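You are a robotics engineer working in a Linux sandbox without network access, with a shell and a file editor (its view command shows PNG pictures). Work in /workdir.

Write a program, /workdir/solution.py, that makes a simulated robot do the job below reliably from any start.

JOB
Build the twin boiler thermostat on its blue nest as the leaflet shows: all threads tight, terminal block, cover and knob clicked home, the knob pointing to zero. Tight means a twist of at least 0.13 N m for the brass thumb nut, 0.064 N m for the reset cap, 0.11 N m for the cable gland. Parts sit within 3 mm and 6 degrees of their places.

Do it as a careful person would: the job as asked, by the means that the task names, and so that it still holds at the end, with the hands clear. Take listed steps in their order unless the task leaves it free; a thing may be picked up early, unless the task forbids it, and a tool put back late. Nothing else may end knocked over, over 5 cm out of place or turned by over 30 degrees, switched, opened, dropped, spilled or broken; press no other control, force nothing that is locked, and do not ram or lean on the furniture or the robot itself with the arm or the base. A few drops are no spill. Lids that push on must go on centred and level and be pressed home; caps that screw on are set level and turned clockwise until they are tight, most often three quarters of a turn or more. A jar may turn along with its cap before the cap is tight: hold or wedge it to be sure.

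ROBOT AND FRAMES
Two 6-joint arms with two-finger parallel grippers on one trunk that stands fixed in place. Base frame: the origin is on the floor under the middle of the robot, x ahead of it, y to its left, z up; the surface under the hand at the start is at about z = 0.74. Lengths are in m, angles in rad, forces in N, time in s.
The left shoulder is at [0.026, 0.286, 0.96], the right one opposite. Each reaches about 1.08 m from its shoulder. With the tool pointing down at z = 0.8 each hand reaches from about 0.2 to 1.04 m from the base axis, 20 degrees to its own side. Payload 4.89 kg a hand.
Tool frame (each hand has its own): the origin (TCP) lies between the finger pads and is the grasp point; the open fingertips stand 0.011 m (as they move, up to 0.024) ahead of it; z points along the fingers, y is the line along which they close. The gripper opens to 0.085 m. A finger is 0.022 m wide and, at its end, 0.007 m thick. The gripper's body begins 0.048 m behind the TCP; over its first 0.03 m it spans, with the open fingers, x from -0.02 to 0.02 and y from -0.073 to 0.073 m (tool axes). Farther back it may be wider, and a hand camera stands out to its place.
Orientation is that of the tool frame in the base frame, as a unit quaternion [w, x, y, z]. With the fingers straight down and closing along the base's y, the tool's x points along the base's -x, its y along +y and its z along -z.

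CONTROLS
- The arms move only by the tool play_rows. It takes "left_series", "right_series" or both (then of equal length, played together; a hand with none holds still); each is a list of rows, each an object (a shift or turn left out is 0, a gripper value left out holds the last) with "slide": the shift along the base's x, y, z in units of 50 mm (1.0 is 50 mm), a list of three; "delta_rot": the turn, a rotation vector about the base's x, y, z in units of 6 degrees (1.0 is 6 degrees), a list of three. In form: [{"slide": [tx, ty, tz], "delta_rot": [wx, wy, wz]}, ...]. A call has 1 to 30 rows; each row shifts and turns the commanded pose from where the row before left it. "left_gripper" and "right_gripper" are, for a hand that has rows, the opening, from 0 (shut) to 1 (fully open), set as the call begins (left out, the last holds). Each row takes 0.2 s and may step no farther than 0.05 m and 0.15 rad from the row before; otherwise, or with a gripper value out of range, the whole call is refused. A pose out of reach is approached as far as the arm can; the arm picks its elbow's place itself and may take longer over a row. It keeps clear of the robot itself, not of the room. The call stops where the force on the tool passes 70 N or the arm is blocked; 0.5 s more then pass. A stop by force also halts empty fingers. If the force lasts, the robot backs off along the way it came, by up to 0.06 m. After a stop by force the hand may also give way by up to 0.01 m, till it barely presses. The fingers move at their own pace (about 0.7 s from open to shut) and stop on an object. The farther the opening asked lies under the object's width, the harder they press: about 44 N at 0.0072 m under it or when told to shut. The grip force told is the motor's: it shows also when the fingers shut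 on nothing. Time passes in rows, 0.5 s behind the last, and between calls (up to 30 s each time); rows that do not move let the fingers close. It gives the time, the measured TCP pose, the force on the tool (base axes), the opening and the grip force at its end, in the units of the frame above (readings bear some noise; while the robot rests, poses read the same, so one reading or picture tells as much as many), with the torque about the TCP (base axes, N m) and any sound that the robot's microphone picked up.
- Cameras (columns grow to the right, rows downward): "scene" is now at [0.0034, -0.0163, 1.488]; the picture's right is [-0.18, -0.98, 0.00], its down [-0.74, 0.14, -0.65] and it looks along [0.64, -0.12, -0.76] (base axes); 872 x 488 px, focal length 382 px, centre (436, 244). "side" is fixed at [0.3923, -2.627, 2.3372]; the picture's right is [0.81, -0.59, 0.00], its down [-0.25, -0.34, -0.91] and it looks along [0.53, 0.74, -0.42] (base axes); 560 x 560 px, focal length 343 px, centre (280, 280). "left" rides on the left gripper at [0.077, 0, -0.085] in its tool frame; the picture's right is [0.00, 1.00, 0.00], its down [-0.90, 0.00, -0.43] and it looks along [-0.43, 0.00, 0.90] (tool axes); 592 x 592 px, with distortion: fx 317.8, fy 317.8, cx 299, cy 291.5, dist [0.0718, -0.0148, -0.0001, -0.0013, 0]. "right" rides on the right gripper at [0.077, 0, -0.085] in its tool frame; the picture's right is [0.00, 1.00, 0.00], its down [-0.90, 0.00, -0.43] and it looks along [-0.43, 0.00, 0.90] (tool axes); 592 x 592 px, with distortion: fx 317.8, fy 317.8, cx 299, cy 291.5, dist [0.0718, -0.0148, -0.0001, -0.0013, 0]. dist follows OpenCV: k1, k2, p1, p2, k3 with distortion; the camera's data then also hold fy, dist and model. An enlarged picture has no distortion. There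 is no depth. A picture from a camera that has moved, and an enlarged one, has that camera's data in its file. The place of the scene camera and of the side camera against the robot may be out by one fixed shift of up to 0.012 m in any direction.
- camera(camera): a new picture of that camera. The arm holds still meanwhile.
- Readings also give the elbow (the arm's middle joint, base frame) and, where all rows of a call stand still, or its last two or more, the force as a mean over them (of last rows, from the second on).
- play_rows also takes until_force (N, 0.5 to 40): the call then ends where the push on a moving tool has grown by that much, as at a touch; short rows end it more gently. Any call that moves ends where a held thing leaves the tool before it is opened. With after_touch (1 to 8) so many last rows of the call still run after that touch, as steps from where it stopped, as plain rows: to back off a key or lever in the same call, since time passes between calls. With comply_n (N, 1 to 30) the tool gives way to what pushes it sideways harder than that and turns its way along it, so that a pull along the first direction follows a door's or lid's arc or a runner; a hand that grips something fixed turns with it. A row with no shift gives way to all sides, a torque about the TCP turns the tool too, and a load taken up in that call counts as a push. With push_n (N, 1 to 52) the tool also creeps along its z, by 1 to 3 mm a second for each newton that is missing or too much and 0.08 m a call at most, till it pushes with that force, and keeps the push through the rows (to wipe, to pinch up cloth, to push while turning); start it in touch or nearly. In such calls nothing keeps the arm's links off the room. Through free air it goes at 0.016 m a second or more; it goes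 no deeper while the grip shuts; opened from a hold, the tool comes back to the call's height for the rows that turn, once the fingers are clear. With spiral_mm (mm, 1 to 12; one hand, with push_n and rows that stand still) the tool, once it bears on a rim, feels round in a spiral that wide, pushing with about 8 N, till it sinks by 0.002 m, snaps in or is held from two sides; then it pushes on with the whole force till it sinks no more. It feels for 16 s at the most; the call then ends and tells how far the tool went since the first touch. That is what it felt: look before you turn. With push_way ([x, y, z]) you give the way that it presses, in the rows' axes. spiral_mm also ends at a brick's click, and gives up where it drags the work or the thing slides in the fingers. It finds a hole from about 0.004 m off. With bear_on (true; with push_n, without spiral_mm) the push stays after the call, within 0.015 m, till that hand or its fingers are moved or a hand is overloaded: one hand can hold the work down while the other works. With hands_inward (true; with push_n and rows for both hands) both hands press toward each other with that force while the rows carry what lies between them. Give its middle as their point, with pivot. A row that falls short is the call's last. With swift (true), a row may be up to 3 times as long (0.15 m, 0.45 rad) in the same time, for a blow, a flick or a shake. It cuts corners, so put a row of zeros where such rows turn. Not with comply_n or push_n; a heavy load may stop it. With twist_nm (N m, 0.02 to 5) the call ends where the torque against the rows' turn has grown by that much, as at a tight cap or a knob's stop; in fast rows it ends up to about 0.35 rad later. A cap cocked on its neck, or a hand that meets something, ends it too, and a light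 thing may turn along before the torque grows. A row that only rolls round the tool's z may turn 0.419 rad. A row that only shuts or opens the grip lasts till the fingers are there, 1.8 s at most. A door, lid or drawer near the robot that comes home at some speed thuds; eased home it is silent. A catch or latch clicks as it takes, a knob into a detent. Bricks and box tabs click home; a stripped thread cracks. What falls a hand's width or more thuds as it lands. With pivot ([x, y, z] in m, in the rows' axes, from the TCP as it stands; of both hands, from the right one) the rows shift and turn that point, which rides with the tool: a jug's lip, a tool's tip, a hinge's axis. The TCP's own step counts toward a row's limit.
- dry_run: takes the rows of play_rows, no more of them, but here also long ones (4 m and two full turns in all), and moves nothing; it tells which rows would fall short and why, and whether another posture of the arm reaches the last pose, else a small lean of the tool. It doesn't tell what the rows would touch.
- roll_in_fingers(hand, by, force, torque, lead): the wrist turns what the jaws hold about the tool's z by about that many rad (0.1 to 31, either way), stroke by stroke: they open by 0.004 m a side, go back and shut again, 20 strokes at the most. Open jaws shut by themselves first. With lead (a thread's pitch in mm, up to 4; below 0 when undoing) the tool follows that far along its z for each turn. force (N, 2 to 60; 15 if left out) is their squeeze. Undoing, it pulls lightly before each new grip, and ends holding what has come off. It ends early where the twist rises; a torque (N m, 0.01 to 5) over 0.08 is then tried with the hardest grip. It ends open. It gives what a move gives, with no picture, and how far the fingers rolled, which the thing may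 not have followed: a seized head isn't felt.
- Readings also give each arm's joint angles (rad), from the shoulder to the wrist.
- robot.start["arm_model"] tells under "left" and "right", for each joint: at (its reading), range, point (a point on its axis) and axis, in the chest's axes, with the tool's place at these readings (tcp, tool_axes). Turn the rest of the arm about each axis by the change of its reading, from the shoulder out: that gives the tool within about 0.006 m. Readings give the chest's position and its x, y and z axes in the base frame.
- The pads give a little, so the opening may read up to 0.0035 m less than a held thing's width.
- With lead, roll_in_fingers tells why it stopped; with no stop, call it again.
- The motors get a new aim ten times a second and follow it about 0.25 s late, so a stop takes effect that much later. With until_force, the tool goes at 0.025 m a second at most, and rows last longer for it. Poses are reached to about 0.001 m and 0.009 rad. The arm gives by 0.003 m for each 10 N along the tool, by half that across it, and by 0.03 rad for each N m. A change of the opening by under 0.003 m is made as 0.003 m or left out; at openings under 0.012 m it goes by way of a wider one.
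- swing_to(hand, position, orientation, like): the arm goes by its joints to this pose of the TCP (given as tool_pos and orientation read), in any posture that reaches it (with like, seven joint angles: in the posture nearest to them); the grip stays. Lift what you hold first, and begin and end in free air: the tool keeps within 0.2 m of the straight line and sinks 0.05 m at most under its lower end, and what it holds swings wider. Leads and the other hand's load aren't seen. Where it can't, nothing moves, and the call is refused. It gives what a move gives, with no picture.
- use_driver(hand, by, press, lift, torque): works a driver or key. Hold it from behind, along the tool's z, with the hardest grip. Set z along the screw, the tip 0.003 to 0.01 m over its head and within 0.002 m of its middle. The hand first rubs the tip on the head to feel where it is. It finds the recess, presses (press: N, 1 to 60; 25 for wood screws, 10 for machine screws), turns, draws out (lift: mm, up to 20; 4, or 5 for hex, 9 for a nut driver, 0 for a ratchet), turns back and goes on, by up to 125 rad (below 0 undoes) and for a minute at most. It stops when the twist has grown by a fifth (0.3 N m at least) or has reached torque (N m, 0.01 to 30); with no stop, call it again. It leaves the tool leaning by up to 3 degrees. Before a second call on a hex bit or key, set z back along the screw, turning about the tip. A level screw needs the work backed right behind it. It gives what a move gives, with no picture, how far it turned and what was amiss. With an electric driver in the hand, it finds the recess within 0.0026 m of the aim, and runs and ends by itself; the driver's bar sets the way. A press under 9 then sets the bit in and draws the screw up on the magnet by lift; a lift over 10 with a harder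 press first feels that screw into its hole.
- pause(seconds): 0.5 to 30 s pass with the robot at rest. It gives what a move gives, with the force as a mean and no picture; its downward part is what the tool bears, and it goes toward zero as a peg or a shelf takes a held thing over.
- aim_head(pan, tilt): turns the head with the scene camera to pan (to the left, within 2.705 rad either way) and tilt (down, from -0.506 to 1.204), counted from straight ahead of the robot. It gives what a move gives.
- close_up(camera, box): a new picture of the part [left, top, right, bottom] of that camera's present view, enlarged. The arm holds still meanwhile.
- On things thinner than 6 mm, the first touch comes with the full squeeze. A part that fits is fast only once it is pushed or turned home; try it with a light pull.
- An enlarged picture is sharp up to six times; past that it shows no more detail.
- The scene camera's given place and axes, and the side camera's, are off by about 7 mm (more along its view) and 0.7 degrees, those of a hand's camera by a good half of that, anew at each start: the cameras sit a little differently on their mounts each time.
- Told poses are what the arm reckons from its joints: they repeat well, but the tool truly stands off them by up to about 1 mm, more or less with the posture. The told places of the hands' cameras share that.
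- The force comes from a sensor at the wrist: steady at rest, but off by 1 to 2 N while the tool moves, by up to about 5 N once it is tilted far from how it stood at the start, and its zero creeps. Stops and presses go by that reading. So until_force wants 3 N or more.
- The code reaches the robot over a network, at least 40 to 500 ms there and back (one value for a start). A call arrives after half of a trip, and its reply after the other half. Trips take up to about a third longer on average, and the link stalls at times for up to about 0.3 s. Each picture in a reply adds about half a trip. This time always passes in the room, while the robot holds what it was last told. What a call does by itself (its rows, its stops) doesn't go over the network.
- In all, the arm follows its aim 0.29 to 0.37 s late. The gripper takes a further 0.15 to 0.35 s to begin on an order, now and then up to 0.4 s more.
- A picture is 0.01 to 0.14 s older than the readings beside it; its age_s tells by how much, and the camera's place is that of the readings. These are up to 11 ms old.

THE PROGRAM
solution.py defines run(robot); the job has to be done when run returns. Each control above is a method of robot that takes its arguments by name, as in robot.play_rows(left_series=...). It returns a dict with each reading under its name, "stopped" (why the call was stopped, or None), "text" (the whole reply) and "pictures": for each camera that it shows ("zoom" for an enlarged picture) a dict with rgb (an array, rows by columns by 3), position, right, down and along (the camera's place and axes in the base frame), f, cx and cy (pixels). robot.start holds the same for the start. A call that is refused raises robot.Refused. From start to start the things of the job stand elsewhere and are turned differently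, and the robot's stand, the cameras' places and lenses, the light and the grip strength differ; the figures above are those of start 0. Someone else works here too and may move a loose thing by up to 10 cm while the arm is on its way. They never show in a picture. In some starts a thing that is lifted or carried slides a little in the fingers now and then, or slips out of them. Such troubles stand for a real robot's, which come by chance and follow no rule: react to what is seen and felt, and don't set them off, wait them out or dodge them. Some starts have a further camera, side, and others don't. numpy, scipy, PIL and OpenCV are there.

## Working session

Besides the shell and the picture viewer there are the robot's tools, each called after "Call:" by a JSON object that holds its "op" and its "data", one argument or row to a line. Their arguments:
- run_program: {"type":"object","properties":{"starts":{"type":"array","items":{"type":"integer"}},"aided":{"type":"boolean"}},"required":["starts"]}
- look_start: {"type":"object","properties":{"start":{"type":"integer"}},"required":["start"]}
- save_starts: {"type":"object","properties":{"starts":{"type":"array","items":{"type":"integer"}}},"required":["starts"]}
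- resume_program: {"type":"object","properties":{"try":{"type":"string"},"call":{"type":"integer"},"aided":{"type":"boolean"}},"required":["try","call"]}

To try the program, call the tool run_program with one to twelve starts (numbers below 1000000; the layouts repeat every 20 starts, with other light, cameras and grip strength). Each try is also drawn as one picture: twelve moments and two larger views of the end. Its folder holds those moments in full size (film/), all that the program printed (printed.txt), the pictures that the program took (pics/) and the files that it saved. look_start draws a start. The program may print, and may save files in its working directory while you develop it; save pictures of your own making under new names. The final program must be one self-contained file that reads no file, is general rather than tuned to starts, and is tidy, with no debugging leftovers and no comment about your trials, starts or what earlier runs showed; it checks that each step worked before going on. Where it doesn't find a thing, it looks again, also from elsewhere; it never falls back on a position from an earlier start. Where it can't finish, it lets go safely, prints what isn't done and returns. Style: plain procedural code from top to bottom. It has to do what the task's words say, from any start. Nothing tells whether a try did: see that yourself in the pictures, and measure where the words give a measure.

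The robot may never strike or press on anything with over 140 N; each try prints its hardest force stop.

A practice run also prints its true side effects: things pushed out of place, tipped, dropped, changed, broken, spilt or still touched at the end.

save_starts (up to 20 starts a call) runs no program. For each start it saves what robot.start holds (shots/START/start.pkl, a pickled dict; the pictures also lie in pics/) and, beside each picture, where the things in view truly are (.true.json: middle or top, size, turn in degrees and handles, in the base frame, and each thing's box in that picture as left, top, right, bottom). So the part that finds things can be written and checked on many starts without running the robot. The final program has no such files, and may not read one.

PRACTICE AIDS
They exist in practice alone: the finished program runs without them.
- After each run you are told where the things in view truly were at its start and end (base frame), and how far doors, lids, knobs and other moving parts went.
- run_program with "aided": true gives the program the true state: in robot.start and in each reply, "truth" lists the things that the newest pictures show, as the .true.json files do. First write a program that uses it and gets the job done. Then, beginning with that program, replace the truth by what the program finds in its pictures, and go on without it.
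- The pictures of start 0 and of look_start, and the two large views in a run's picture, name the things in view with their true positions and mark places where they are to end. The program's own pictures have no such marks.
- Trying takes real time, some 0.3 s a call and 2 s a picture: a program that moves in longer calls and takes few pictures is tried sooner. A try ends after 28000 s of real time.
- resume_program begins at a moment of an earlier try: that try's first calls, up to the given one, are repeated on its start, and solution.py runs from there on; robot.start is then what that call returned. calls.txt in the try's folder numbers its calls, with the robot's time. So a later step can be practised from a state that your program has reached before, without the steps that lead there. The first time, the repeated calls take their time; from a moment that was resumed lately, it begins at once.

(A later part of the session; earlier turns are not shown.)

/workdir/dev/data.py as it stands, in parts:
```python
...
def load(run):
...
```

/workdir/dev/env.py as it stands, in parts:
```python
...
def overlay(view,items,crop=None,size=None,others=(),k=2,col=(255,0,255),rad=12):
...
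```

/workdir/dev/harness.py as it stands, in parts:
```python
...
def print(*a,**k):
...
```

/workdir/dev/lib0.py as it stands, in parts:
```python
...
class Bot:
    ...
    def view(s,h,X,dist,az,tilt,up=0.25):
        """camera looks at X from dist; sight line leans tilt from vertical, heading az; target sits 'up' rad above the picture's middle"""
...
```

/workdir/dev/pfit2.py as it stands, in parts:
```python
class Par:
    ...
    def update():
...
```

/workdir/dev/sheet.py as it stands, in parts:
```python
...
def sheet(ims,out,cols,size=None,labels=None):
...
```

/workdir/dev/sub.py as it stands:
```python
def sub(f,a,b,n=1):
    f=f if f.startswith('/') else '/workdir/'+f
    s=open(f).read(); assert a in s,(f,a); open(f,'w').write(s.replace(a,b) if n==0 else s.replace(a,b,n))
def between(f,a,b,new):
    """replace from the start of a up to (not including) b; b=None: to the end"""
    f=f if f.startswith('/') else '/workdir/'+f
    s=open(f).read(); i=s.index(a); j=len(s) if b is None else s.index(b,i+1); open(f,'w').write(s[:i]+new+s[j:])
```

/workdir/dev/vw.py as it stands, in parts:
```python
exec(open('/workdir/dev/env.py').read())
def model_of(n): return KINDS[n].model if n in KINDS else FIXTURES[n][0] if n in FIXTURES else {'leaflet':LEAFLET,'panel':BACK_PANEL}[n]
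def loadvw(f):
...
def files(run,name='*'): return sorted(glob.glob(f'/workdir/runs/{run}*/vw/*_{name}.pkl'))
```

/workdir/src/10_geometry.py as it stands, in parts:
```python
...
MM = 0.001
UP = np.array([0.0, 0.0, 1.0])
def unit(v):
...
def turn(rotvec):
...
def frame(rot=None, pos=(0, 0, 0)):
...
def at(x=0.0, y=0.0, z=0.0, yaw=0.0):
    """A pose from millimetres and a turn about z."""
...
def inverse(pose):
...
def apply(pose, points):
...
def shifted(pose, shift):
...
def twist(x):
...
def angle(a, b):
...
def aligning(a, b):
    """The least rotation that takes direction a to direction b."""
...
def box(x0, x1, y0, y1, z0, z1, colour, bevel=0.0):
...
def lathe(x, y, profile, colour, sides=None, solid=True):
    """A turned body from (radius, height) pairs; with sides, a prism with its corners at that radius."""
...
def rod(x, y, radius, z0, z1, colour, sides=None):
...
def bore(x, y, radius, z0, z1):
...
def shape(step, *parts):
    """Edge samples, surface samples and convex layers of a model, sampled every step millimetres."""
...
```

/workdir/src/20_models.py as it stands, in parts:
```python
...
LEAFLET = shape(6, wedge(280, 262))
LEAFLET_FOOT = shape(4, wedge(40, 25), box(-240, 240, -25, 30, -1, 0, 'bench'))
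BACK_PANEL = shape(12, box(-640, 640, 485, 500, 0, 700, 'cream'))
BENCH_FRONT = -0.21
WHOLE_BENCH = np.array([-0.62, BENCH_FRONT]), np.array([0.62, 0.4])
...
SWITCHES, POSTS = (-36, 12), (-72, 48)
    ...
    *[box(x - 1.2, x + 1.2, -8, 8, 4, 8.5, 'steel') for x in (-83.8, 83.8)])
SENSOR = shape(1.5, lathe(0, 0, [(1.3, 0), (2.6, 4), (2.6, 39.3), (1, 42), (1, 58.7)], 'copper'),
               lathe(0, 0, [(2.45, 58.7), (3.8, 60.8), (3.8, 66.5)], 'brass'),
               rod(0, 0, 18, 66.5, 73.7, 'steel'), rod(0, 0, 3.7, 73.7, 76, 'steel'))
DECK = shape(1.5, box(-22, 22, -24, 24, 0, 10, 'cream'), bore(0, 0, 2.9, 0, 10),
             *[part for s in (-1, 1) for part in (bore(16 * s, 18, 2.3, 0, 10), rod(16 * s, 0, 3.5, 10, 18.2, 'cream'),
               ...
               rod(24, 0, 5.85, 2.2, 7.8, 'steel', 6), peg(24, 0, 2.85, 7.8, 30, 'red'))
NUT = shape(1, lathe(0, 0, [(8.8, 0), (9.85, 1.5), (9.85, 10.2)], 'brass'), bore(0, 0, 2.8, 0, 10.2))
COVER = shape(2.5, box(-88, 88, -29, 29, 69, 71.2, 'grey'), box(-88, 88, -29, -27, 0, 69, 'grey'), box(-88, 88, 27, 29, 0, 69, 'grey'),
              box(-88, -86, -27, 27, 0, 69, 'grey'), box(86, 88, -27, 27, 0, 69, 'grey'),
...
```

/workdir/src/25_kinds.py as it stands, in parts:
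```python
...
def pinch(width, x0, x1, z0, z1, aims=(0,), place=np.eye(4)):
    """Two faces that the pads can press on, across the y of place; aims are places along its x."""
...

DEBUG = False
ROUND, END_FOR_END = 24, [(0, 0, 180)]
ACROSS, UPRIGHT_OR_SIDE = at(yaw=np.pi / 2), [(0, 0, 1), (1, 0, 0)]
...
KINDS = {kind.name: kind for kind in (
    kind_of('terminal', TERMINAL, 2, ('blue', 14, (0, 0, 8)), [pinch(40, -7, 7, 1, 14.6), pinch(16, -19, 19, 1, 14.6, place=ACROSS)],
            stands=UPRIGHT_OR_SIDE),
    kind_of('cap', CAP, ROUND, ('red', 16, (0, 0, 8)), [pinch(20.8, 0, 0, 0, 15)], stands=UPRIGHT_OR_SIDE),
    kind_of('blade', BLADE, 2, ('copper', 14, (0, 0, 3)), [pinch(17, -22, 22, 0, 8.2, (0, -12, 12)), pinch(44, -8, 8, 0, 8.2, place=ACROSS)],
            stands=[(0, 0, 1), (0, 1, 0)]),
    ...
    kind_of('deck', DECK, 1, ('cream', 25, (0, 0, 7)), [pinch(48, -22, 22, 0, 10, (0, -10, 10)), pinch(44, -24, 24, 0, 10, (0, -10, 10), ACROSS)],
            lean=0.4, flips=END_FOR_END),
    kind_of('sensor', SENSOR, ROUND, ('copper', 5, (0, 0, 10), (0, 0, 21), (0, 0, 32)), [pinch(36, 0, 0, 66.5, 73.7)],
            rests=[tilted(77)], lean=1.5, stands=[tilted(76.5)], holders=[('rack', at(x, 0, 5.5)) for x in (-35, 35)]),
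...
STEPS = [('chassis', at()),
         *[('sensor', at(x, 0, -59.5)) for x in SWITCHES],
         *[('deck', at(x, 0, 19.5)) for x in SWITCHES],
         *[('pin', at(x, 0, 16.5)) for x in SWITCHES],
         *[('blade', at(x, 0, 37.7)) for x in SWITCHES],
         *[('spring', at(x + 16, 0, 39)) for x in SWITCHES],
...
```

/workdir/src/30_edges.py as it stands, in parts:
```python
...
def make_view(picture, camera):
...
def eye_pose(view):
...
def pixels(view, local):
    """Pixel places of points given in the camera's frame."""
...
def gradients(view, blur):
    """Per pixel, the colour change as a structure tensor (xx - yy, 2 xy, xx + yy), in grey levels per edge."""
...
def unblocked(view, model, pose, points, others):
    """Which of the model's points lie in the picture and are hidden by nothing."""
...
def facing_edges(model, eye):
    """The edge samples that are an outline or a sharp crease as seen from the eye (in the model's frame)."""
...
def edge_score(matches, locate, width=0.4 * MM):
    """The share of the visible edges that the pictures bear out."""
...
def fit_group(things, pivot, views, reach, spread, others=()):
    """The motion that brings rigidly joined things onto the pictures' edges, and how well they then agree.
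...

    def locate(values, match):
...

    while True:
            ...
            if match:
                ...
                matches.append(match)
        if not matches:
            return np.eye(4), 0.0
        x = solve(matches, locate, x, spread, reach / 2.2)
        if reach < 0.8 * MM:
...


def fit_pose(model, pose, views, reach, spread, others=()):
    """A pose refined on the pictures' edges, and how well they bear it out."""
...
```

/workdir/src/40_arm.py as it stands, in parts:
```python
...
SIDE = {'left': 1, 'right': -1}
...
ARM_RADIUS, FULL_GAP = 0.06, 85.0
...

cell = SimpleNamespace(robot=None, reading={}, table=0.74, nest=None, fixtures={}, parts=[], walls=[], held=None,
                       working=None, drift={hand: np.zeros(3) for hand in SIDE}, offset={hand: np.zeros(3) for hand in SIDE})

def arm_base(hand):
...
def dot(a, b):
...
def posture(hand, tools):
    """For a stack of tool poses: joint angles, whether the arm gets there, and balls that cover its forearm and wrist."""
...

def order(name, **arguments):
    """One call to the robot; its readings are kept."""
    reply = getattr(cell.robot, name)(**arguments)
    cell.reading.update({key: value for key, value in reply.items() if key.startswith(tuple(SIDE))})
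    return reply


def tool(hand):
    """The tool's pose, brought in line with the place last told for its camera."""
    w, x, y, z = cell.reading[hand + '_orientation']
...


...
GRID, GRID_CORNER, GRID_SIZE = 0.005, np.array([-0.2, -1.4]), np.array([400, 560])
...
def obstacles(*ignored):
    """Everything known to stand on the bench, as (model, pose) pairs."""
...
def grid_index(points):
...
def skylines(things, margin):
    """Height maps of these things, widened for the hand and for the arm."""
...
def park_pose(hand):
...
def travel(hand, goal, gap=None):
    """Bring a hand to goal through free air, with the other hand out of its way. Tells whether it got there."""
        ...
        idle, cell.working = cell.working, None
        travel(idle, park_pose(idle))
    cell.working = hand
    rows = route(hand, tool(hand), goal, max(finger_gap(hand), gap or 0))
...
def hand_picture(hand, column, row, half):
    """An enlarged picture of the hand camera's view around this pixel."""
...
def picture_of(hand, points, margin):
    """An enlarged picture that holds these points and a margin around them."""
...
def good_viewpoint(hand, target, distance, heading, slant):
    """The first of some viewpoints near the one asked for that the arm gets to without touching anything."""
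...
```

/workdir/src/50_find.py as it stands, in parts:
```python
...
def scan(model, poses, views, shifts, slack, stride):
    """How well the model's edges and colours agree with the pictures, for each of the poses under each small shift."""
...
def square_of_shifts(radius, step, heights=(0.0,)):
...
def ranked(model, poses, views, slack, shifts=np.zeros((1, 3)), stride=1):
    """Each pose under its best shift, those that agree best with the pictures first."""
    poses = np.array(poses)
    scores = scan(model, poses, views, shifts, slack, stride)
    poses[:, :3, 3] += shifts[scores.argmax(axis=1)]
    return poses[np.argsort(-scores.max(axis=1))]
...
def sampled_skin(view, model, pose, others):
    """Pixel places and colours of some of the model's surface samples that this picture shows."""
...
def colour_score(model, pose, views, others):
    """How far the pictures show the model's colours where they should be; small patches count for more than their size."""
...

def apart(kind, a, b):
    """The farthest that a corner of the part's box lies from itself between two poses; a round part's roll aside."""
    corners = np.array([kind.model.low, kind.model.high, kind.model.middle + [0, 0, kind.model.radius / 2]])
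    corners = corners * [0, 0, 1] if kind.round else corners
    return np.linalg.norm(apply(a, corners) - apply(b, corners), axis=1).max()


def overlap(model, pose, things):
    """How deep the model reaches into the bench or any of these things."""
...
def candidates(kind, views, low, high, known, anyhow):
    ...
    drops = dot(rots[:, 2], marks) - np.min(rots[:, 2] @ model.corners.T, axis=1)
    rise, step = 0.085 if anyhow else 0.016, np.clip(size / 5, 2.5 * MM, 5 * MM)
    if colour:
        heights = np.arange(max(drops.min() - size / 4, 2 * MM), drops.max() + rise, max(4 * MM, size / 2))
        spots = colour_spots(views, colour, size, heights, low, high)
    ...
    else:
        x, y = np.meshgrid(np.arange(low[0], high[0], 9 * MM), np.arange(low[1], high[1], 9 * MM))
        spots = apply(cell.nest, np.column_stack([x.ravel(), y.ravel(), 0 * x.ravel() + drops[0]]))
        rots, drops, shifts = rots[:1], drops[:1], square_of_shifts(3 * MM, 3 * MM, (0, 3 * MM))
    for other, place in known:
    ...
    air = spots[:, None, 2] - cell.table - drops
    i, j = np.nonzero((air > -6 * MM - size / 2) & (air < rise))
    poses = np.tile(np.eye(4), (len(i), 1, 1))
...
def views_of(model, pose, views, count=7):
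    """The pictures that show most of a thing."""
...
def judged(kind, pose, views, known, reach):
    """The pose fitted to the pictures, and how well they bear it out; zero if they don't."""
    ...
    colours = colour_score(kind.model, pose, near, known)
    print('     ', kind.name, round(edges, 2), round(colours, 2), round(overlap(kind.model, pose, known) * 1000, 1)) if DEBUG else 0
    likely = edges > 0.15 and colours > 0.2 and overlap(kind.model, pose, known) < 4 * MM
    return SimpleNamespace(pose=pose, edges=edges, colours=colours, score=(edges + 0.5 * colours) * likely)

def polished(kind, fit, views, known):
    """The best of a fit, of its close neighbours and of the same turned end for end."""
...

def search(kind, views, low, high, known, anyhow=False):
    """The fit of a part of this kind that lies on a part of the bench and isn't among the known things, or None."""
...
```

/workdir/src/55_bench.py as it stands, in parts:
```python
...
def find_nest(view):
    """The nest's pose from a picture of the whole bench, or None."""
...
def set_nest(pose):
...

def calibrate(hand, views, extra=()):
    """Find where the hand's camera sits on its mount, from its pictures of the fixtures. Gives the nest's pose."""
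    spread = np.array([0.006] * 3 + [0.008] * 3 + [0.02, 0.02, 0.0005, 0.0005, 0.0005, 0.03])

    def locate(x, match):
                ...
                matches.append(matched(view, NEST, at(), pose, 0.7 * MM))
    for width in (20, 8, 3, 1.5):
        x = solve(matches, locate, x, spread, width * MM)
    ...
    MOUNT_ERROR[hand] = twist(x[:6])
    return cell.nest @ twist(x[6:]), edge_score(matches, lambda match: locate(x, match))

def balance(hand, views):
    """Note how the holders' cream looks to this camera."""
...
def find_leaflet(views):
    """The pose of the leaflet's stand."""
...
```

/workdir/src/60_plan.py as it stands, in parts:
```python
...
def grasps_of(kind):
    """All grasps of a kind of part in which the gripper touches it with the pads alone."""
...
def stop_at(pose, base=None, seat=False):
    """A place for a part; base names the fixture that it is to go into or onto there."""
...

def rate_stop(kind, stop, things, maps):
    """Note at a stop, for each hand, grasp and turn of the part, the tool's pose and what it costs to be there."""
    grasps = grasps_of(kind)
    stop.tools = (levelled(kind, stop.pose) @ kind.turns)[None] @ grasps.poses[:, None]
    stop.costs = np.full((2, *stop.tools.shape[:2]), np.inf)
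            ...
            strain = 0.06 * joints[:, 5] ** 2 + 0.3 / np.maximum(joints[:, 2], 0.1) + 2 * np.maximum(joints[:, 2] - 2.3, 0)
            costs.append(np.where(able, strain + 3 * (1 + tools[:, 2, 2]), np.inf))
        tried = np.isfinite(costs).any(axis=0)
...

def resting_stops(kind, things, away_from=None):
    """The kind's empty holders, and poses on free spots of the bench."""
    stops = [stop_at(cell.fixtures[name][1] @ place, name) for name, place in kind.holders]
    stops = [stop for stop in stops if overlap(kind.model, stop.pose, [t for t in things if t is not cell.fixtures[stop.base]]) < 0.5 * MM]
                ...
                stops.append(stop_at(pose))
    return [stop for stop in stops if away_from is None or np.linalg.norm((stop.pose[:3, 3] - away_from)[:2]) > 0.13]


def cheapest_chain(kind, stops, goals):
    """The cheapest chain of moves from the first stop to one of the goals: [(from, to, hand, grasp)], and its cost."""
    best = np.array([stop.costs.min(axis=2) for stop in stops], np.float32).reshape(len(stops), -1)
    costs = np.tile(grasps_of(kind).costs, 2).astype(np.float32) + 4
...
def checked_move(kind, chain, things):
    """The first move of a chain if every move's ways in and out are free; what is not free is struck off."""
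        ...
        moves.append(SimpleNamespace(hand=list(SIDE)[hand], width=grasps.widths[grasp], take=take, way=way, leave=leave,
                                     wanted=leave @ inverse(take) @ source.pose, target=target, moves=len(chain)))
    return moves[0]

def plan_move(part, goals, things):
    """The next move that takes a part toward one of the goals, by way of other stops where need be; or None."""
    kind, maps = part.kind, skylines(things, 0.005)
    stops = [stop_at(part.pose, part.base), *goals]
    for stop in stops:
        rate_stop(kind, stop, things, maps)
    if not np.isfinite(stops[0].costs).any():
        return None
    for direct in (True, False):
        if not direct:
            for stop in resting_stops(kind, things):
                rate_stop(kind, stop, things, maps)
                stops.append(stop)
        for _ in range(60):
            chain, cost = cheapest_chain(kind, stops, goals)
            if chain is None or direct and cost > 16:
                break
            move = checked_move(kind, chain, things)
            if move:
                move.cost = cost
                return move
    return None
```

```bash
cd /workdir; export OMP_NUM_THREADS=1 OPENBLAS_NUM_THREADS=1; cp -r src keep/src_2300
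cat > /tmp/e1.py <<'EOF'
import sys; sys.path.insert(0,'/workdir/dev')
from sub import *
between('src/20_models.py',"SENSOR = shape(","DECK = shape(","""SENSOR = shape(1.5, lathe(0, 0, [(1.45, 0), (3.25, 2), (3.25, 39), (1, 42.9), (1, 58.7)], 'copper'),
               lathe(0, 0, [(2.45, 58.7), (3, 60.8), (3, 66.5)], 'brass'),
               rod(0, 0, 18.1, 66.5, 72.6, 'steel'), rod(0, 0, 13.65, 72.6, 73.1, 'steel'), rod(0, 0, 3.75, 73.1, 75.8, 'steel'))
""")
between('src/20_models.py',"NUT = shape(","COVER = shape(","""NUT = shape(1, lathe(0, 0, [(8.7, 0), (9.9, 2), (9.9, 9), (9.5, 10.5)], 'brass'), bore(0, 0, 2.87, 0, 10.5))
""")
sub('src/25_kinds.py',"pinch(36, 0, 0, 66.5, 73.7)","pinch(36, 0, 0, 66.5, 72.6)")
EOF
python3 /tmp/e1.py
cat > /tmp/tr.py <<'EOF'
exec(open('/workdir/dev/vw.py').read())
def traced(view, model, pose, width):
    local = inverse(eye_pose(view)) @ pose
    eye = inverse(local)[:3, 3]
    samples = np.concatenate([model.skin[dot(model.normals, eye - model.skin) > 0], model.points[facing_edges(model, eye)]])
    samples = apply(local, samples[unblocked(view, model, pose, samples, [])])
    tensor = gradients(view, 1.5)
    strength = np.sqrt(tensor[..., 2])
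    rows, columns = np.nonzero(strength > 10)
    slope = np.arctan2(tensor[rows, columns, 1], tensor[rows, columns, 0]) / 2
    uv, normals = np.column_stack([columns, rows]), np.column_stack([np.cos(slope), np.sin(slope)])
    beside = [strength[tuple(np.clip(np.round(uv + side * normals), 0, len(strength) - 1).astype(int).T[::-1])] for side in (-1, 1)]
    distance, nearest = cKDTree(pixels(view, samples)).query(uv)
    depth = samples[nearest, 2:]
    points = apply(inverse(local), np.column_stack([(uv - view.centre) / view.f, np.ones(len(uv))]) * depth)
    keep = np.flatnonzero((strength[rows, columns] >= np.maximum(*beside)) & (distance * depth[:, 0] / view.f < 0.7 * model.step)
                          & (np.abs(apply(pose, points)[:, 1]) < (width / 2 - 1) * MM))
    keep = keep[::len(keep) // 600 + 1]
    tangents = np.column_stack([-normals[keep, 1], normals[keep, 0], np.zeros(len(keep))]) @ local[:3, :3]
    return SimpleNamespace(**{**vars(model), 'points': points[keep], 'tangents': tangents, 'radii': 0 * model.radii,
                              'faces': np.tile(unit(eye - points[keep])[:, None], (1, 2, 1)), 'sharp': np.ones(len(keep), bool),
                              'weights': np.full(len(keep), 0.5)})
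if __name__=='__main__':
  ims=[]
  for run in ('008_start23','009_start23','012_start25','012_start20'):
    seen=set(); first=None
    for f in files(run):
        if f.endswith('group.pkl'): continue
        n=int(os.path.basename(f)[:4])
        if n in seen: continue
        seen.add(n); d=loadvw(f)
        if not d.ride: first=None; continue
        v=d.views[-1]; k=KINDS[d.name]
        if first is None:
            first=d.new; t=time.time(); tr=traced(v,k.model,first,v.gap); print(f"\n{run[:3]} {n} {d.name:8s} n{len(tr.points)} {time.time()-t:.2f}s",end=' ')
        p,s=fit_pose(tr,first,[v],0.7*MM,[.001,.001,.0003,.005,.02,.01])
        dm=(apply(p,k.model.middle)-apply(first,k.model.middle))*1000
        wrong=[fit_pose(tr,shifted(first,np.array(o)*MM),[v],.7*MM,[.001,.001,.0003,.005,.02,.01])[1] for o in ((2,0,0),(0,0,3))]
        print(f"| {s:.2f} a{apart(k,p,first)*1000:.2f} w{wrong[0]:.2f},{wrong[1]:.2f}",end=' ')
        if run=='009_start23' and n%1==0: ims.append((d.name,overlay(v,[(tr,p)],None,300,k=1,rad=8)))
  last={}
  for n,im in ims: last[n]=im
  sheet(list(last.values()),'/workdir/view/s.jpg',4,400)
EOF
python3 /tmp/tr.py
```

```text
008 9 sensor   n558 0.20s | 0.78 a0.02 w0.34,0.33 | 0.65 a0.04 w0.31,0.31 | 0.65 a0.04 w0.33,0.32 
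008 30 sensor   n505 0.14s | 0.78 a0.06 w0.51,0.54 | 0.61 a0.03 w0.44,0.47 | 0.58 a0.08 w0.43,0.45 
008 49 sensor   n595 0.16s | 0.82 a0.01 w0.32,0.33 | 0.66 a0.02 w0.30,0.31 | 0.68 a0.02 w0.32,0.31 
008 70 chassis  n592 0.24s | 0.81 a0.04 w0.29,0.44 | 0.52 a0.05 w0.25,0.33 | 0.59 a0.12 w0.26,0.37 
008 91 sensor   n590 0.17s | 0.79 a0.01 w0.31,0.30 | 0.62 a0.10 w0.31,0.29 | 0.60 a0.10 w0.31,0.30 
008 112 sensor   n586 0.18s | 0.78 a0.02 w0.28,0.27 | 0.61 a0.02 w0.28,0.28 | 0.61 a0.06 w0.29,0.29 
008 133 deck     n592 0.20s | 0.85 a0.01 w0.27,0.24 | 0.73 a0.05 w0.23,0.23 | 0.75 a0.04 w0.23,0.23 
008 153 deck     n563 0.16s | 0.77 a0.03 w0.20,0.15 | 0.67 a0.08 w0.19,0.14 | 0.68 a0.06 w0.20,0.16 
008 175 deck     n569 0.15s | 0.80 a0.01 w0.21,0.17 | 0.69 a0.08 w0.22,0.16 | 0.70 a0.05 w0.25,0.19 
009 196 pin      n436 0.14s | 0.71 a0.01 w0.08,0.08 | 0.66 a0.07 w0.14,0.13 | 0.63 a0.11 w0.08,0.08 
009 217 pin      n441 0.14s | 0.72 a0.01 w0.08,0.08 | 0.69 a0.08 w0.11,0.11 | 0.69 a0.05 w0.10,0.09 
009 239 blade    n580 0.19s | 0.85 a0.02 w0.48,0.50 | 0.80 a0.06 w0.48,0.51 | 0.80 a0.06 w0.48,0.51 
009 261 blade    n586 0.17s | 0.78 a0.03 w0.40,0.42 | 0.72 a0.09 w0.44,0.48 | 0.72 a0.15 w0.42,0.47 
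009 283 spring   n587 0.14s | 0.77 a0.01 w0.52,0.53 | 0.71 a0.02 w0.58,0.58 | 0.69 a0.02 w0.52,0.53 
009 304 spring   n546 0.16s | 0.81 a0.01 w0.56,0.54 | 0.74 a0.04 w0.60,0.58 | 0.75 a0.03 w0.56,0.56 
009 325 terminal n562 0.16s | 0.85 a0.01 w0.25,0.21 | 0.80 a0.03 w0.24,0.21 | 0.79 a0.04 w0.25,0.21 
009 347 bridge   n592 0.24s | 0.74 a0.03 w0.39,0.47 | 0.48 a0.15 w0.33,0.36 | 0.47 a0.13 w0.32,0.35 
009 368 nut      n565 0.12s | 0.83 a0.01 w0.16,0.13 | 0.81 a0.04 w0.19,0.17 | 0.79 a0.04 w0.19,0.18 
009 390 nut      n530 0.15s | 0.84 a0.01 w0.15,0.16 | 0.71 a0.04 w0.15,0.15 | 0.73 a0.05 w0.18,0.19 
009 412 cover    n489 0.20s | 0.86 a0.29 w0.65,0.85 | 0.65 a0.32 w0.49,0.66 | 0.64 a0.22 w0.59,0.64 
009 431 cover    n599 0.30s | 0.80 a0.13 w0.27,0.10 | 0.58 a0.31 w0.25,0.24 | 0.54 a0.49 w0.26,0.25 
009 450 cover    n585 0.26s | 0.78 a0.08 w0.19,0.35 | 0.62 a0.15 w0.17,0.22 | 0.61 a0.11 w0.18,0.21 
009 472 gland    n515 0.20s | 0.76 a0.02 w0.32,0.27 | 0.55 a0.05 w0.22,0.18 | 0.55 a0.05 w0.22,0.19 
009 493 gland    n545 0.21s | 0.75 a0.01 w0.25,0.23 | 0.65 a0.03 w0.27,0.23 | 0.68 a0.04 w0.27,0.23 
009 516 cap      n572 0.17s | 0.76 a0.00 w0.22,0.23 | 0.74 a0.05 w0.20,0.22 | 0.70 a0.03 w0.22,0.24 
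009 535 cap      n567 0.15s | 0.81 a0.01 w0.23,0.26 | 0.66 a0.09 w0.20,0.21 | 0.66 a0.05 w0.24,0.27 
009 557 bezel    n589 0.17s | 0.87 a0.01 w0.21,0.25 | 0.72 a0.02 w0.20,0.21 | 0.71 a0.02 w0.20,0.22 
009 578 knob     n578 0.15s | 0.84 a0.01 w0.15,0.14 | 0.71 a0.08 w0.16,0.16 | 0.76 a0.05 w0.18,0.18 
012 10 chassis  n545 0.27s | 0.83 a0.02 w0.35,0.46 | 0.52 a0.13 w0.28,0.35 | 0.54 a0.09 w0.34,0.35 
012 32 cover    n470 0.27s | 0.72 a0.11 w0.21,0.05 | 0.63 a0.12 w0.13,0.10 | 0.61 a0.19 w0.24,0.08 
012 52 cover    n574 0.25s | 0.83 a0.10 w0.26,0.27 | 0.58 a0.48 w0.27,0.25 | 0.61 a0.50 w0.26,0.25 
012 71 cover    n545 0.23s | 0.79 a0.05 w0.17,0.23 | 0.62 a0.07 w0.16,0.26 | 0.62 a0.12 w0.16,0.26 
012 94 gland    n523 0.14s | 0.71 a0.01 w0.31,0.29 | 0.59 a0.03 w0.29,0.29 | 0.56 a0.05 w0.30,0.29 
012 115 gland    n553 0.17s | 0.80 a0.01 w0.29,0.24 | 0.67 a0.01 w0.25,0.20 | 0.68 a0.02 w0.26,0.24 
012 211 cap      n498 0.13s | 0.73 a0.01 w0.20,0.20 | 0.68 a0.03 w0.21,0.21 | 0.72 a0.02 w0.22,0.22 
012 230 cap      n587 0.14s | 0.84 a0.01 w0.31,0.30 | 0.75 a0.09 w0.30,0.30 | 0.75 a0.05 w0.31,0.30 
012 10 chassis  n565 0.27s | 0.82 a0.03 w0.30,0.49 | 0.47 a0.24 w0.25,0.34 | 0.47 a0.14 w0.26,0.35 
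012 32 bridge   n507 0.23s | 0.79 a0.05 w0.45,0.49 | 0.53 a0.20 w0.38,0.40 | 0.53 a0.32 w0.38,0.42 
012 54 nut      n560 0.14s | 0.83 a0.01 w0.16,0.15 | 0.72 a0.05 w0.13,0.13 | 0.72 a0.07 w0.16,0.14 
012 162 nut      n526 0.13s | 0.80 a0.01 w0.12,0.12 | 0.74 a0.05 w0.12,0.12 | 0.75 a0.07 w0.14,0.14 
```

```bash
cd /workdir; export OMP_NUM_THREADS=1 OPENBLAS_NUM_THREADS=1
cat > /tmp/e2.py <<'EOF'
import sys; sys.path.insert(0,'/workdir/dev')
from sub import *
# ---- kinds
sub('src/25_kinds.py',"DEBUG = False\n","")
between('src/25_kinds.py',"         *[('pin', at(x, 0, 16.5))",None,"""         *[('pin', at(x, 0, 17.3)) for x in SWITCHES],
         *[('blade', at(x, 0, 38)) for x in SWITCHES],
         *[('spring', at(x + 16, 0, 39.5)) for x in SWITCHES],
         ('terminal', at(71, 0, 4)),
         ('bridge', at(-12, 0, 54.2)),
         *[('nut', at(x, 0, 56.8)) for x in POSTS],
         ('cover', at(0, 0, 4)),
         ('gland', at(65, 0, 69.2)),
         ('cap', at(12, 0, 75.2)),
         ('bezel', at(-36, 0, 75.2)),
         ('knob', at(-36, 0, 77.6, np.pi))]

# Threads: turns, pitch (mm) and the twist that counts as tight (N m). Clicks: how high (mm) the part stands before it is pressed.
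THREADS = {'nut': (6, 0.8, 0.13), 'gland': (3, 1.2, 0.11), 'cap': (3, 1.0, 0.064)}
CLICKS = {'terminal': 2.6, 'cover': 0.6, 'knob': 2.8}
""")
sub('src/25_kinds.py',"""            lean=0.4, flips=END_FOR_END),""","""            lean=0.4, flips=END_FOR_END, stands=[(0, 0, 1), (0, 1, 0)]),""")
# ---- arm
sub('src/40_arm.py',"""cell = SimpleNamespace(robot=None, reading={}, table=0.74, nest=None, fixtures={}, parts=[], walls=[], held=None,
                       working=None, drift={hand: np.zeros(3) for hand in SIDE}, offset={hand: np.zeros(3) for hand in SIDE})""",
"""cell = SimpleNamespace(robot=None, reading={}, sounds=[], doubts=[], table=0.74, nest=None, fixtures={}, walls=[], parts=[],
                       held=None, working='right', looks=0,
                       drift={hand: np.zeros(3) for hand in SIDE}, offset={hand: np.zeros(3) for hand in SIDE})""")
between('src/40_arm.py',"def order(name","def tool(hand)",'''def order(name, **arguments):
    """One call to the robot; its readings and sounds are kept."""
    reply = getattr(cell.robot, name)(**arguments)
    cell.reading.update(reply)
    cell.sounds.append(str(reply.get('heard', '')))
    return reply


''')
sub('src/40_arm.py',"""        travel(idle, park_pose(idle))
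""","""        if not travel(idle, park_pose(idle)) and not travel(idle, park_pose(idle)):
            return False
""")
# ---- find
sub('src/50_find.py',"""    print('     ', kind.name, round(edges, 2), round(colours, 2), round(overlap(kind.model, pose, known) * 1000, 1)) if DEBUG else 0
""","")
sub('src/50_find.py',"""    scores = scan(model, poses, views, shifts, slack, stride)
""","""    scores = np.concatenate([scan(model, poses[i:i + 10000], views, shifts, slack, stride) for i in range(0, len(poses), 10000)])
""")
between('src/50_find.py',"def apart(kind","def overlap(",'''def apart(kind, a, b):
    """The farthest that a corner of the part's box lies from itself between two poses, turns that change nothing aside."""
    corners = np.array([kind.model.low, kind.model.high, kind.model.middle + [0, 0, kind.model.radius / 2]])
    corners, turns = (corners * [0, 0, 1], kind.turns[:1]) if kind.round else (corners, kind.turns)
    return min(np.linalg.norm(apply(a @ turned, corners) - apply(b, corners), axis=1).max() for turned in turns)


''')
between('src/50_find.py',"    rise, step = 0.085","    if colour:",'''    skyline = skylines(known, model.radius)[0] - cell.table if anyhow else np.zeros(GRID_SIZE)
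    rises, step = np.minimum(skyline, 0.16) + 0.016, np.clip(size / 5, 2.5 * MM, 5 * MM)
    x, y = np.meshgrid(np.arange(low[0], high[0], 9 * MM), np.arange(low[1], high[1], 9 * MM))
    region = apply(cell.nest, np.column_stack([x.ravel(), y.ravel(), 0 * x.ravel()]))
''')
sub('src/50_find.py',"drops.max() + rise, max(","drops.max() + rises[grid_index(region)].max(), max(")
sub('src/50_find.py',"""        x, y = np.meshgrid(np.arange(low[0], high[0], 9 * MM), np.arange(low[1], high[1], 9 * MM))
        spots = apply(cell.nest, np.column_stack([x.ravel(), y.ravel(), 0 * x.ravel() + drops[0]]))
""","""        spots = region + (drops[0] + rises[grid_index(region), None] - 0.016) * UP
        spots = np.unique(np.concatenate([spots, region + drops[0] * UP]), axis=0)
""")
sub('src/50_find.py',"(air < rise))","(air < rises[grid_index(spots)][:, None]))")
between('src/50_find.py',"def polished(","def search(",'''def flipped(kind, pose, flip):
    """The pose with the part turned about its own middle."""
    return pose @ frame(turn(flip), kind.model.middle - turn(flip) @ kind.model.middle)


def polished(kind, fit, views, known):
    """The best of a fit, of its close neighbours and of the same turned end for end."""
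    model, step, fits = kind.model, np.clip(kind.model.radius / 15, MM, 3 * MM), [fit]
    wobbles = [np.zeros(3), *(sign * 2.5 * step / model.radius * axis for axis in np.eye(3) for sign in (-1, 1))]
    for flip in kind.flips:
        poses = [flipped(kind, flipped(kind, fit.pose, flip), wobble) for wobble in wobbles]
        shifts = square_of_shifts(3 * step, step, step * np.arange(-2, 3))
        fits.append(judged(kind, ranked(model, poses, views_of(model, fit.pose, views), step, shifts)[0], views, known, 2 * step))
    return max(fits, key=lambda other: other.score)


''')
sub('src/55_bench.py',"def calibrate(hand, views, extra=()):","def calibrate(hand, views):")
sub('src/55_bench.py',"from its pictures of the fixtures. Gives the nest's pose.","from its pictures of the fixtures.\n    Gives the nest's pose and how well the pictures bear it out.")
sub('src/55_bench.py',"""    for width in (20, 8, 3, 1.5):""","""    if not matches:
        return cell.nest, 0.0
    for width in (20, 8, 3, 1.5):""")
sub('src/55_bench.py',"""    return cell.nest @ twist(x[6:]), edge_score(matches, lambda match: locate(x, match))""","""    return cell.nest @ twist(x[6:]), edge_score(matches, lambda match: locate(x, match)) if matches else 0.0""")
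sub('src/20_models.py',"BACK_PANEL =","""LEAFLET_ROOM = shape(12, box(-230, 290, 200, 300, 0, 130, 'paper'), box(-230, 290, 250, 400, 0, 300, 'paper'))
BACK_PANEL =""")
# ---- plan
sub('src/60_plan.py','''def rate_stop(kind, stop, things, maps):
    """Note at a stop, for each hand, grasp and turn of the part, the tool's pose and what it costs to be there."""
    grasps = grasps_of(kind)
''','''def rate_stop(kind, grasps, stop, things, maps):
    """Note at a stop, for each hand, grasp and turn of the part, the tool's pose and what it costs to be there."""
''')
sub('src/60_plan.py',"costs.append(np.where(able, strain + 3 * (1 + tools[:, 2, 2]), np.inf))","costs.append(np.where(able, strain + 3 * (1 + tools[:, 2, 2]) + 0.1 * (hand != cell.working), np.inf))")
between('src/60_plan.py',"def plan_move(",None,'''def plan_move(part, goals, things):
    """The next move that takes a part toward one of the goals, by way of other stops where need be; or None."""
    kind, grasps, maps = part.kind, grasps_of(part.kind), skylines(things, 0.005)
    stops = [stop_at(part.pose, part.base), *goals]
    rate_stop(kind, grasps, stops[0], things, maps)
    for hand, pose in part.shunned:
        alike = np.abs(np.einsum('gtij,ij->gtj', stops[0].tools[..., :3, :3], pose[:3, :3])).min(axis=2) > 0.93
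        stops[0].costs += 4 * alike * np.where(np.array(list(SIDE)) == hand, 1, 0.5)[:, None, None]
    if not np.isfinite(stops[0].costs).any():
        return None
    for direct in (True, False):
        stops += [] if direct else resting_stops(kind, things)
        for stop in stops:
            if stop.costs is None:
                rate_stop(kind, grasps, stop, things, maps)
        for _ in range(60):
            chain, cost = cheapest_chain(kind, stops, goals)
            if chain is None or direct and cost > 16:
                break
            move = checked_move(kind, chain, things)
            if move:
                return move
    return None


def plan_for_held(part, things):
    """A move that puts the held part down, as it now sits between the fingers, in a holder or on the bench; or None."""
    grasps = SimpleNamespace(poses=inverse(part.in_hand)[None], widths=np.array([part.width]), from_above=np.array([True]))
    stops, maps, hand = resting_stops(part.kind, things), skylines(things, 0.005), list(SIDE).index(part.hand)
    for stop in stops:
        rate_stop(part.kind, grasps, stop, things, maps)
    stop = min(stops, key=lambda other: other.costs[hand].min(), default=None)
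    if stop is None or np.isinf(stop.costs[hand].min()):
        return None
    return SimpleNamespace(wanted=stop.tools[0, stop.costs[hand, 0].argmin()] @ part.in_hand, target=stop)
''')
sub('src/60_plan.py',"target=target, moves=len(chain)))","target=target))")
between('src/60_plan.py',"def resting_stops(","    stops = [stop_at(cell.fixtures",'''def resting_stops(kind, things):
    """The kind's empty holders, and poses on free spots of the bench."""
''')
between('src/60_plan.py',"    return [stop for stop in stops if away_from","\n\ndef cheapest_chain","    return stops\n")
EOF
python3 /tmp/e2.py
cat > src/65_look.py <<'EOF'


# ---------------------------------------------------------------- keeping track of the parts

OUTLOOKS = {0: [(x, 20) for x in (-400, -150, 100, 350)], 90: [(x, -40) for x in (330, 0, -350)],
            180: [(x, 20) for x in (-400, -150, 100, 350)]}
UPSIDE_DOWN = np.array([np.pi, 0, 0])


def new_part(kind):
    """near: where it was last, while its pose is unknown. shunned: grasps that failed. touched: when it was last handled."""
    return SimpleNamespace(kind=kind, pose=None, base=None, seated=False, near=None, tumbled=False, shunned=[],
                           misses=0, slides=0, jams=0, touched=0.0)


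def loose_parts():
    return [part for part in cell.parts if part.pose is not None and not part.seated]


def lose(part):
    """Give up on where a part was thought to be."""
    part.near, part.pose, part.base = apply(part.pose, part.kind.model.middle), None, None
    part.misses += 1


def refit(kind, pose, views, reach, spread, others=()):
    """As fit_pose, but a round part keeps its roll."""
    new, score = fit_pose(kind.model, pose, views, reach, spread, others)
    return (frame(aligning(pose[:3, 2], new[:3, 2]) @ pose[:3, :3], new[:3, 3]) if kind.round else new), score


def settled(kind, pose):
    """The pose set exactly on one of the part's flat sides if it stands that way on the bench, and whether it does."""
    up = max(np.eye(3), key=lambda axis: abs(axis @ pose[2, :3]))
    up = pose[:3, :3] @ up * np.sign(up @ pose[2, :3])
    on_bench = apply(pose, kind.model.corners)[:, 2].min() < cell.table + 1.8 * MM
    if not on_bench or angle(up, UP) > min(0.1, 1.2 * MM / kind.model.radius) or kind.round and abs(pose[2, 2]) < 0.9:
        return pose, False
    pivot = frame(pos=apply(pose, kind.model.middle))
    pose = pivot @ frame(aligning(up, UP)) @ inverse(pivot) @ pose
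    return shifted(pose, (cell.table - apply(pose, kind.model.corners)[:, 2].min()) * UP), True


def relocate(part, views, reach, least, flips=()):
    """Fit a part, where it was last seen or flipped there, to new pictures. Tells whether they bear it out."""
    kind, others, fits = part.kind, obstacles(part), []
    for flip in (np.zeros(3), *flips):
        pose, flat = settled(kind, flipped(kind, part.pose, flip))
        height, tilt = 0.0001 if flat or part.base else 0.001, 0.002 if flat else 0.04
        pose, score = refit(kind, pose, views, reach, [0.003, 0.003, height, tilt, tilt, 0.08], others)
        fits.append((score - 0.06 * flip.any(), pose))
    score, pose = max(fits, key=lambda fit: fit[0])
    there = score > least and colour_score(kind.model, pose, views, others) > 0.15
    if there:
        part.pose = pose
    return there


def outlook(hand, target, distance, heading, slant=32):
    """A viewpoint onto target, with the heading against the nest's x; angles in degrees."""
    return good_viewpoint(hand, target, distance, np.arctan2(*cell.nest[1::-1, 0]) + np.radians(heading), np.radians(slant))


def nearest_hands(place):
    return sorted(SIDE, key=lambda hand: np.linalg.norm(place - arm_base(hand)) - 0.15 * (hand == cell.working))


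def bench_pictures():
    """Pictures of the whole bench from three directions, new ones each time, and closer ones of the nest."""
    views, swing, cell.looks = [], (0, 35, -35, 18, -18)[cell.looks % 5], cell.looks + 1
    for hand, (heading, places) in product(SIDE, OUTLOOKS.items()):
        for x, y in places:
            poses = {other: outlook(other, (cell.nest @ at(x + swing, y))[:3, 3], 0.385, heading + swing) for other in SIDE}
            able = [other for other in list(SIDE)[::1 if x < 0 else -1] if poses[other] is not None]
            if able[:1] == [hand] and travel(hand, poses[hand], FULL_GAP):
                views += [hand_picture(hand, column, 206, 158) for column in (158, 434)]
        for model, place in (cell.fixtures['nest'], cell.fixtures['rack']):
            pose = outlook(hand, apply(place, model.middle), 0.27, heading + swing, 35)
            if pose is not None and travel(hand, pose, FULL_GAP):
                views.append(picture_of(hand, apply(place, model.corners), 0.015))
                break
    return views


def pictures_around(place, radius):
    """Pictures of a part of the bench from three or four directions, new ones each time."""
    views, headings, cell.looks = [], [37 * cell.looks + turned for turned in (0, 90, 180, 270)], cell.looks + 1
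    for hand in nearest_hands(place):
        poses = {heading: outlook(hand, place, 0.19 + 0.9 * radius, heading) for heading in headings if len(views) < 3}
        poses = [(posture(hand, pose[None])[0][0, 5], heading, pose) for heading, pose in poses.items() if pose is not None]
        for _, heading, pose in sorted(poses, key=lambda entry: entry[0]):
            if travel(hand, pose, FULL_GAP):
                views.append(picture_of(hand, [place], 1.1 * radius))
                headings.remove(heading)
    return views


def take_stock(views, low, high, wanted=None):
    """Check the loose parts that these pictures show well, and search a part of the bench for the missing ones."""
    for part in loose_parts():
        model, others = part.kind.model, obstacles(part)
        near = [view for view in views_of(model, part.pose, views)
                if len(sampled_skin(view, model, part.pose, others)[0]) > 0.2 * min(len(model.skin), 1000)]
        if len(near) > 1 and not relocate(part, near, 3 * MM, 0.33):
            lose(part)
    for part in 2 * cell.parts:
        if part.pose is None and part is not wanted:
            fit = search(part.kind, views, low, high, obstacles())
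            part.pose = fit and fit.pose


def look_for(part):
    """Look again for a part, however it lies: around where it was last, then over the whole bench."""
    fits = []
    for radius in (0.13, 0.24, None) if part.near is not None and part.misses < 4 else (None,):
        if radius:
            place = part.near * [1, 1, 0] + (cell.table + 0.02) * UP
            views, middle = pictures_around(place, radius), apply(inverse(cell.nest), place)[:2]
            low, high = np.maximum(middle - radius, WHOLE_BENCH[0]), np.minimum(middle + radius, WHOLE_BENCH[1])
        else:
            views, (low, high) = bench_pictures(), WHOLE_BENCH
        take_stock(views, low, high, part)
        for anyhow in (False, True):
            if not anyhow or part.tumbled or not any(fit.edges > 0.6 for fit in fits):
                fit = search(part.kind, views, low, high, obstacles(), anyhow)
                fits += [SimpleNamespace(pose=fit.pose, edges=fit.edges, score=fit.score - 0.05 * anyhow)] if fit else []
        if any(fit.edges > 0.5 for fit in fits):
            break
    part.pose, part.near = max(fits, key=lambda fit: fit.score).pose if fits else None, None


def survey():
    """Find the nest, calibrate the hands' cameras on it, and find the leaflet and the parts. Tells whether that worked."""
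    scene = make_view(cell.reading['pictures']['scene'], 'scene')
    nest = find_nest(scene)
    for pan in (0, 0.5, -0.5):
        if nest is None:
            travel('left', park_pose('left'))
            order('aim_head', pan=pan, tilt=0.85)
            scene = make_view(order('camera', camera='scene')['pictures']['scene'], 'scene')
            nest = find_nest(scene)
    if nest is None:
        return False
    set_nest(nest)
    cell.walls, views = [(LEAFLET_ROOM, nest), (BACK_PANEL, nest)], []
    for _ in range(3):
        views += bench_pictures()
        nests, scores = zip(*[calibrate(hand, [view for view in views if view.camera == hand]) for hand in SIDE])
        if min(scores) > 0.35:
            break
    else:
        return False
    set_nest(frame(turn(UP * np.arctan2(*(nests[0] + nests[1])[1::-1, 0])), (nests[0] + nests[1])[:3, 3] / 2))
    cell.nest[2, 3] = cell.table
    set_nest(cell.nest)
    for hand, seen in zip(SIDE, nests):
        cell.offset[hand] = cell.nest[:3, 3] - seen[:3, 3]
        cell.drift[hand] = cell.drift[hand] + cell.offset[hand]
        own = [view for view in views if view.camera == hand]
        for view in own:
            view.told = shifted(view.told, cell.offset[hand])
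            view.blockers = [(model, shifted(pose, cell.offset[hand])) for model, pose in view.blockers]
        balance(hand, own)
    cell.walls = [(LEAFLET, find_leaflet([*views, scene])), (BACK_PANEL, cell.nest)]
    cell.parts = [new_part(kind) for kind in KINDS.values() for name, _ in STEPS if name == kind.name]
    take_stock(views, *WHOLE_BENCH)
    return True
EOF
python3 - <<'EOF'
import pickle,numpy as np
for L in (0,1,2,3,4,5,6,7,8,9,12,16):
    c=pickle.load(open(f'/workdir/keep/survey/cal{L}.pkl','rb')); a,b=c['left'][1],c['right'][1]
    print(L,np.round([a[2,3]*1000,b[2,3]*1000],2),np.round((a-b)[:3,3]*1000,2),np.round(np.degrees([a[2,0],a[2,1],b[2,0],b[2,1],np.arctan2(a[1,0],a[0,0])-np.arctan2(b[1,0],b[0,0])]),2))
EOF
```

```text
0 [739.74 739.93] [ 1.25 -1.42 -0.18] [-0.05  0.01 -0.05  0.04  0.  ]
1 [740.25 739.67] [ 0.39 -0.99  0.57] [ 0.02 -0.06  0.04  0.    0.09]
2 [740.44 739.4 ] [1.03 1.27 1.04] [-0.02 -0.01  0.   -0.    0.02]
3 [740.14 739.9 ] [1.87 0.27 0.24] [-0.04  0.01 -0.    0.    0.05]
4 [740.27 740.04] [1.5  1.34 0.24] [-0.03 -0.01  0.02 -0.01  0.02]
5 [740.17 740.15] [-0.88 -1.27  0.02] [-0.   -0.04  0.01  0.01  0.05]
6 [739.85 740.25] [-0.89  1.14 -0.4 ] [-0.   -0.01  0.01  0.01  0.04]
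7 [740.23 739.9 ] [1.28 0.27 0.33] [-0.03 -0.01 -0.01  0.02  0.04]
8 [740.14 740.27] [-1.63  1.01 -0.13] [-0.01 -0.02  0.    0.02 -0.02]
9 [740.51 741.48] [ 1.97  1.02 -0.96] [-0.02 -0.02 -0.02  0.    0.04]
12 [740.04 739.94] [-1.4   0.85  0.1 ] [-0.    0.    0.01 -0.03 -0.08]
16 [740.16 740.12] [1.33 0.79 0.05] [ 0.02 -0.01  0.   -0.02  0.02]
```

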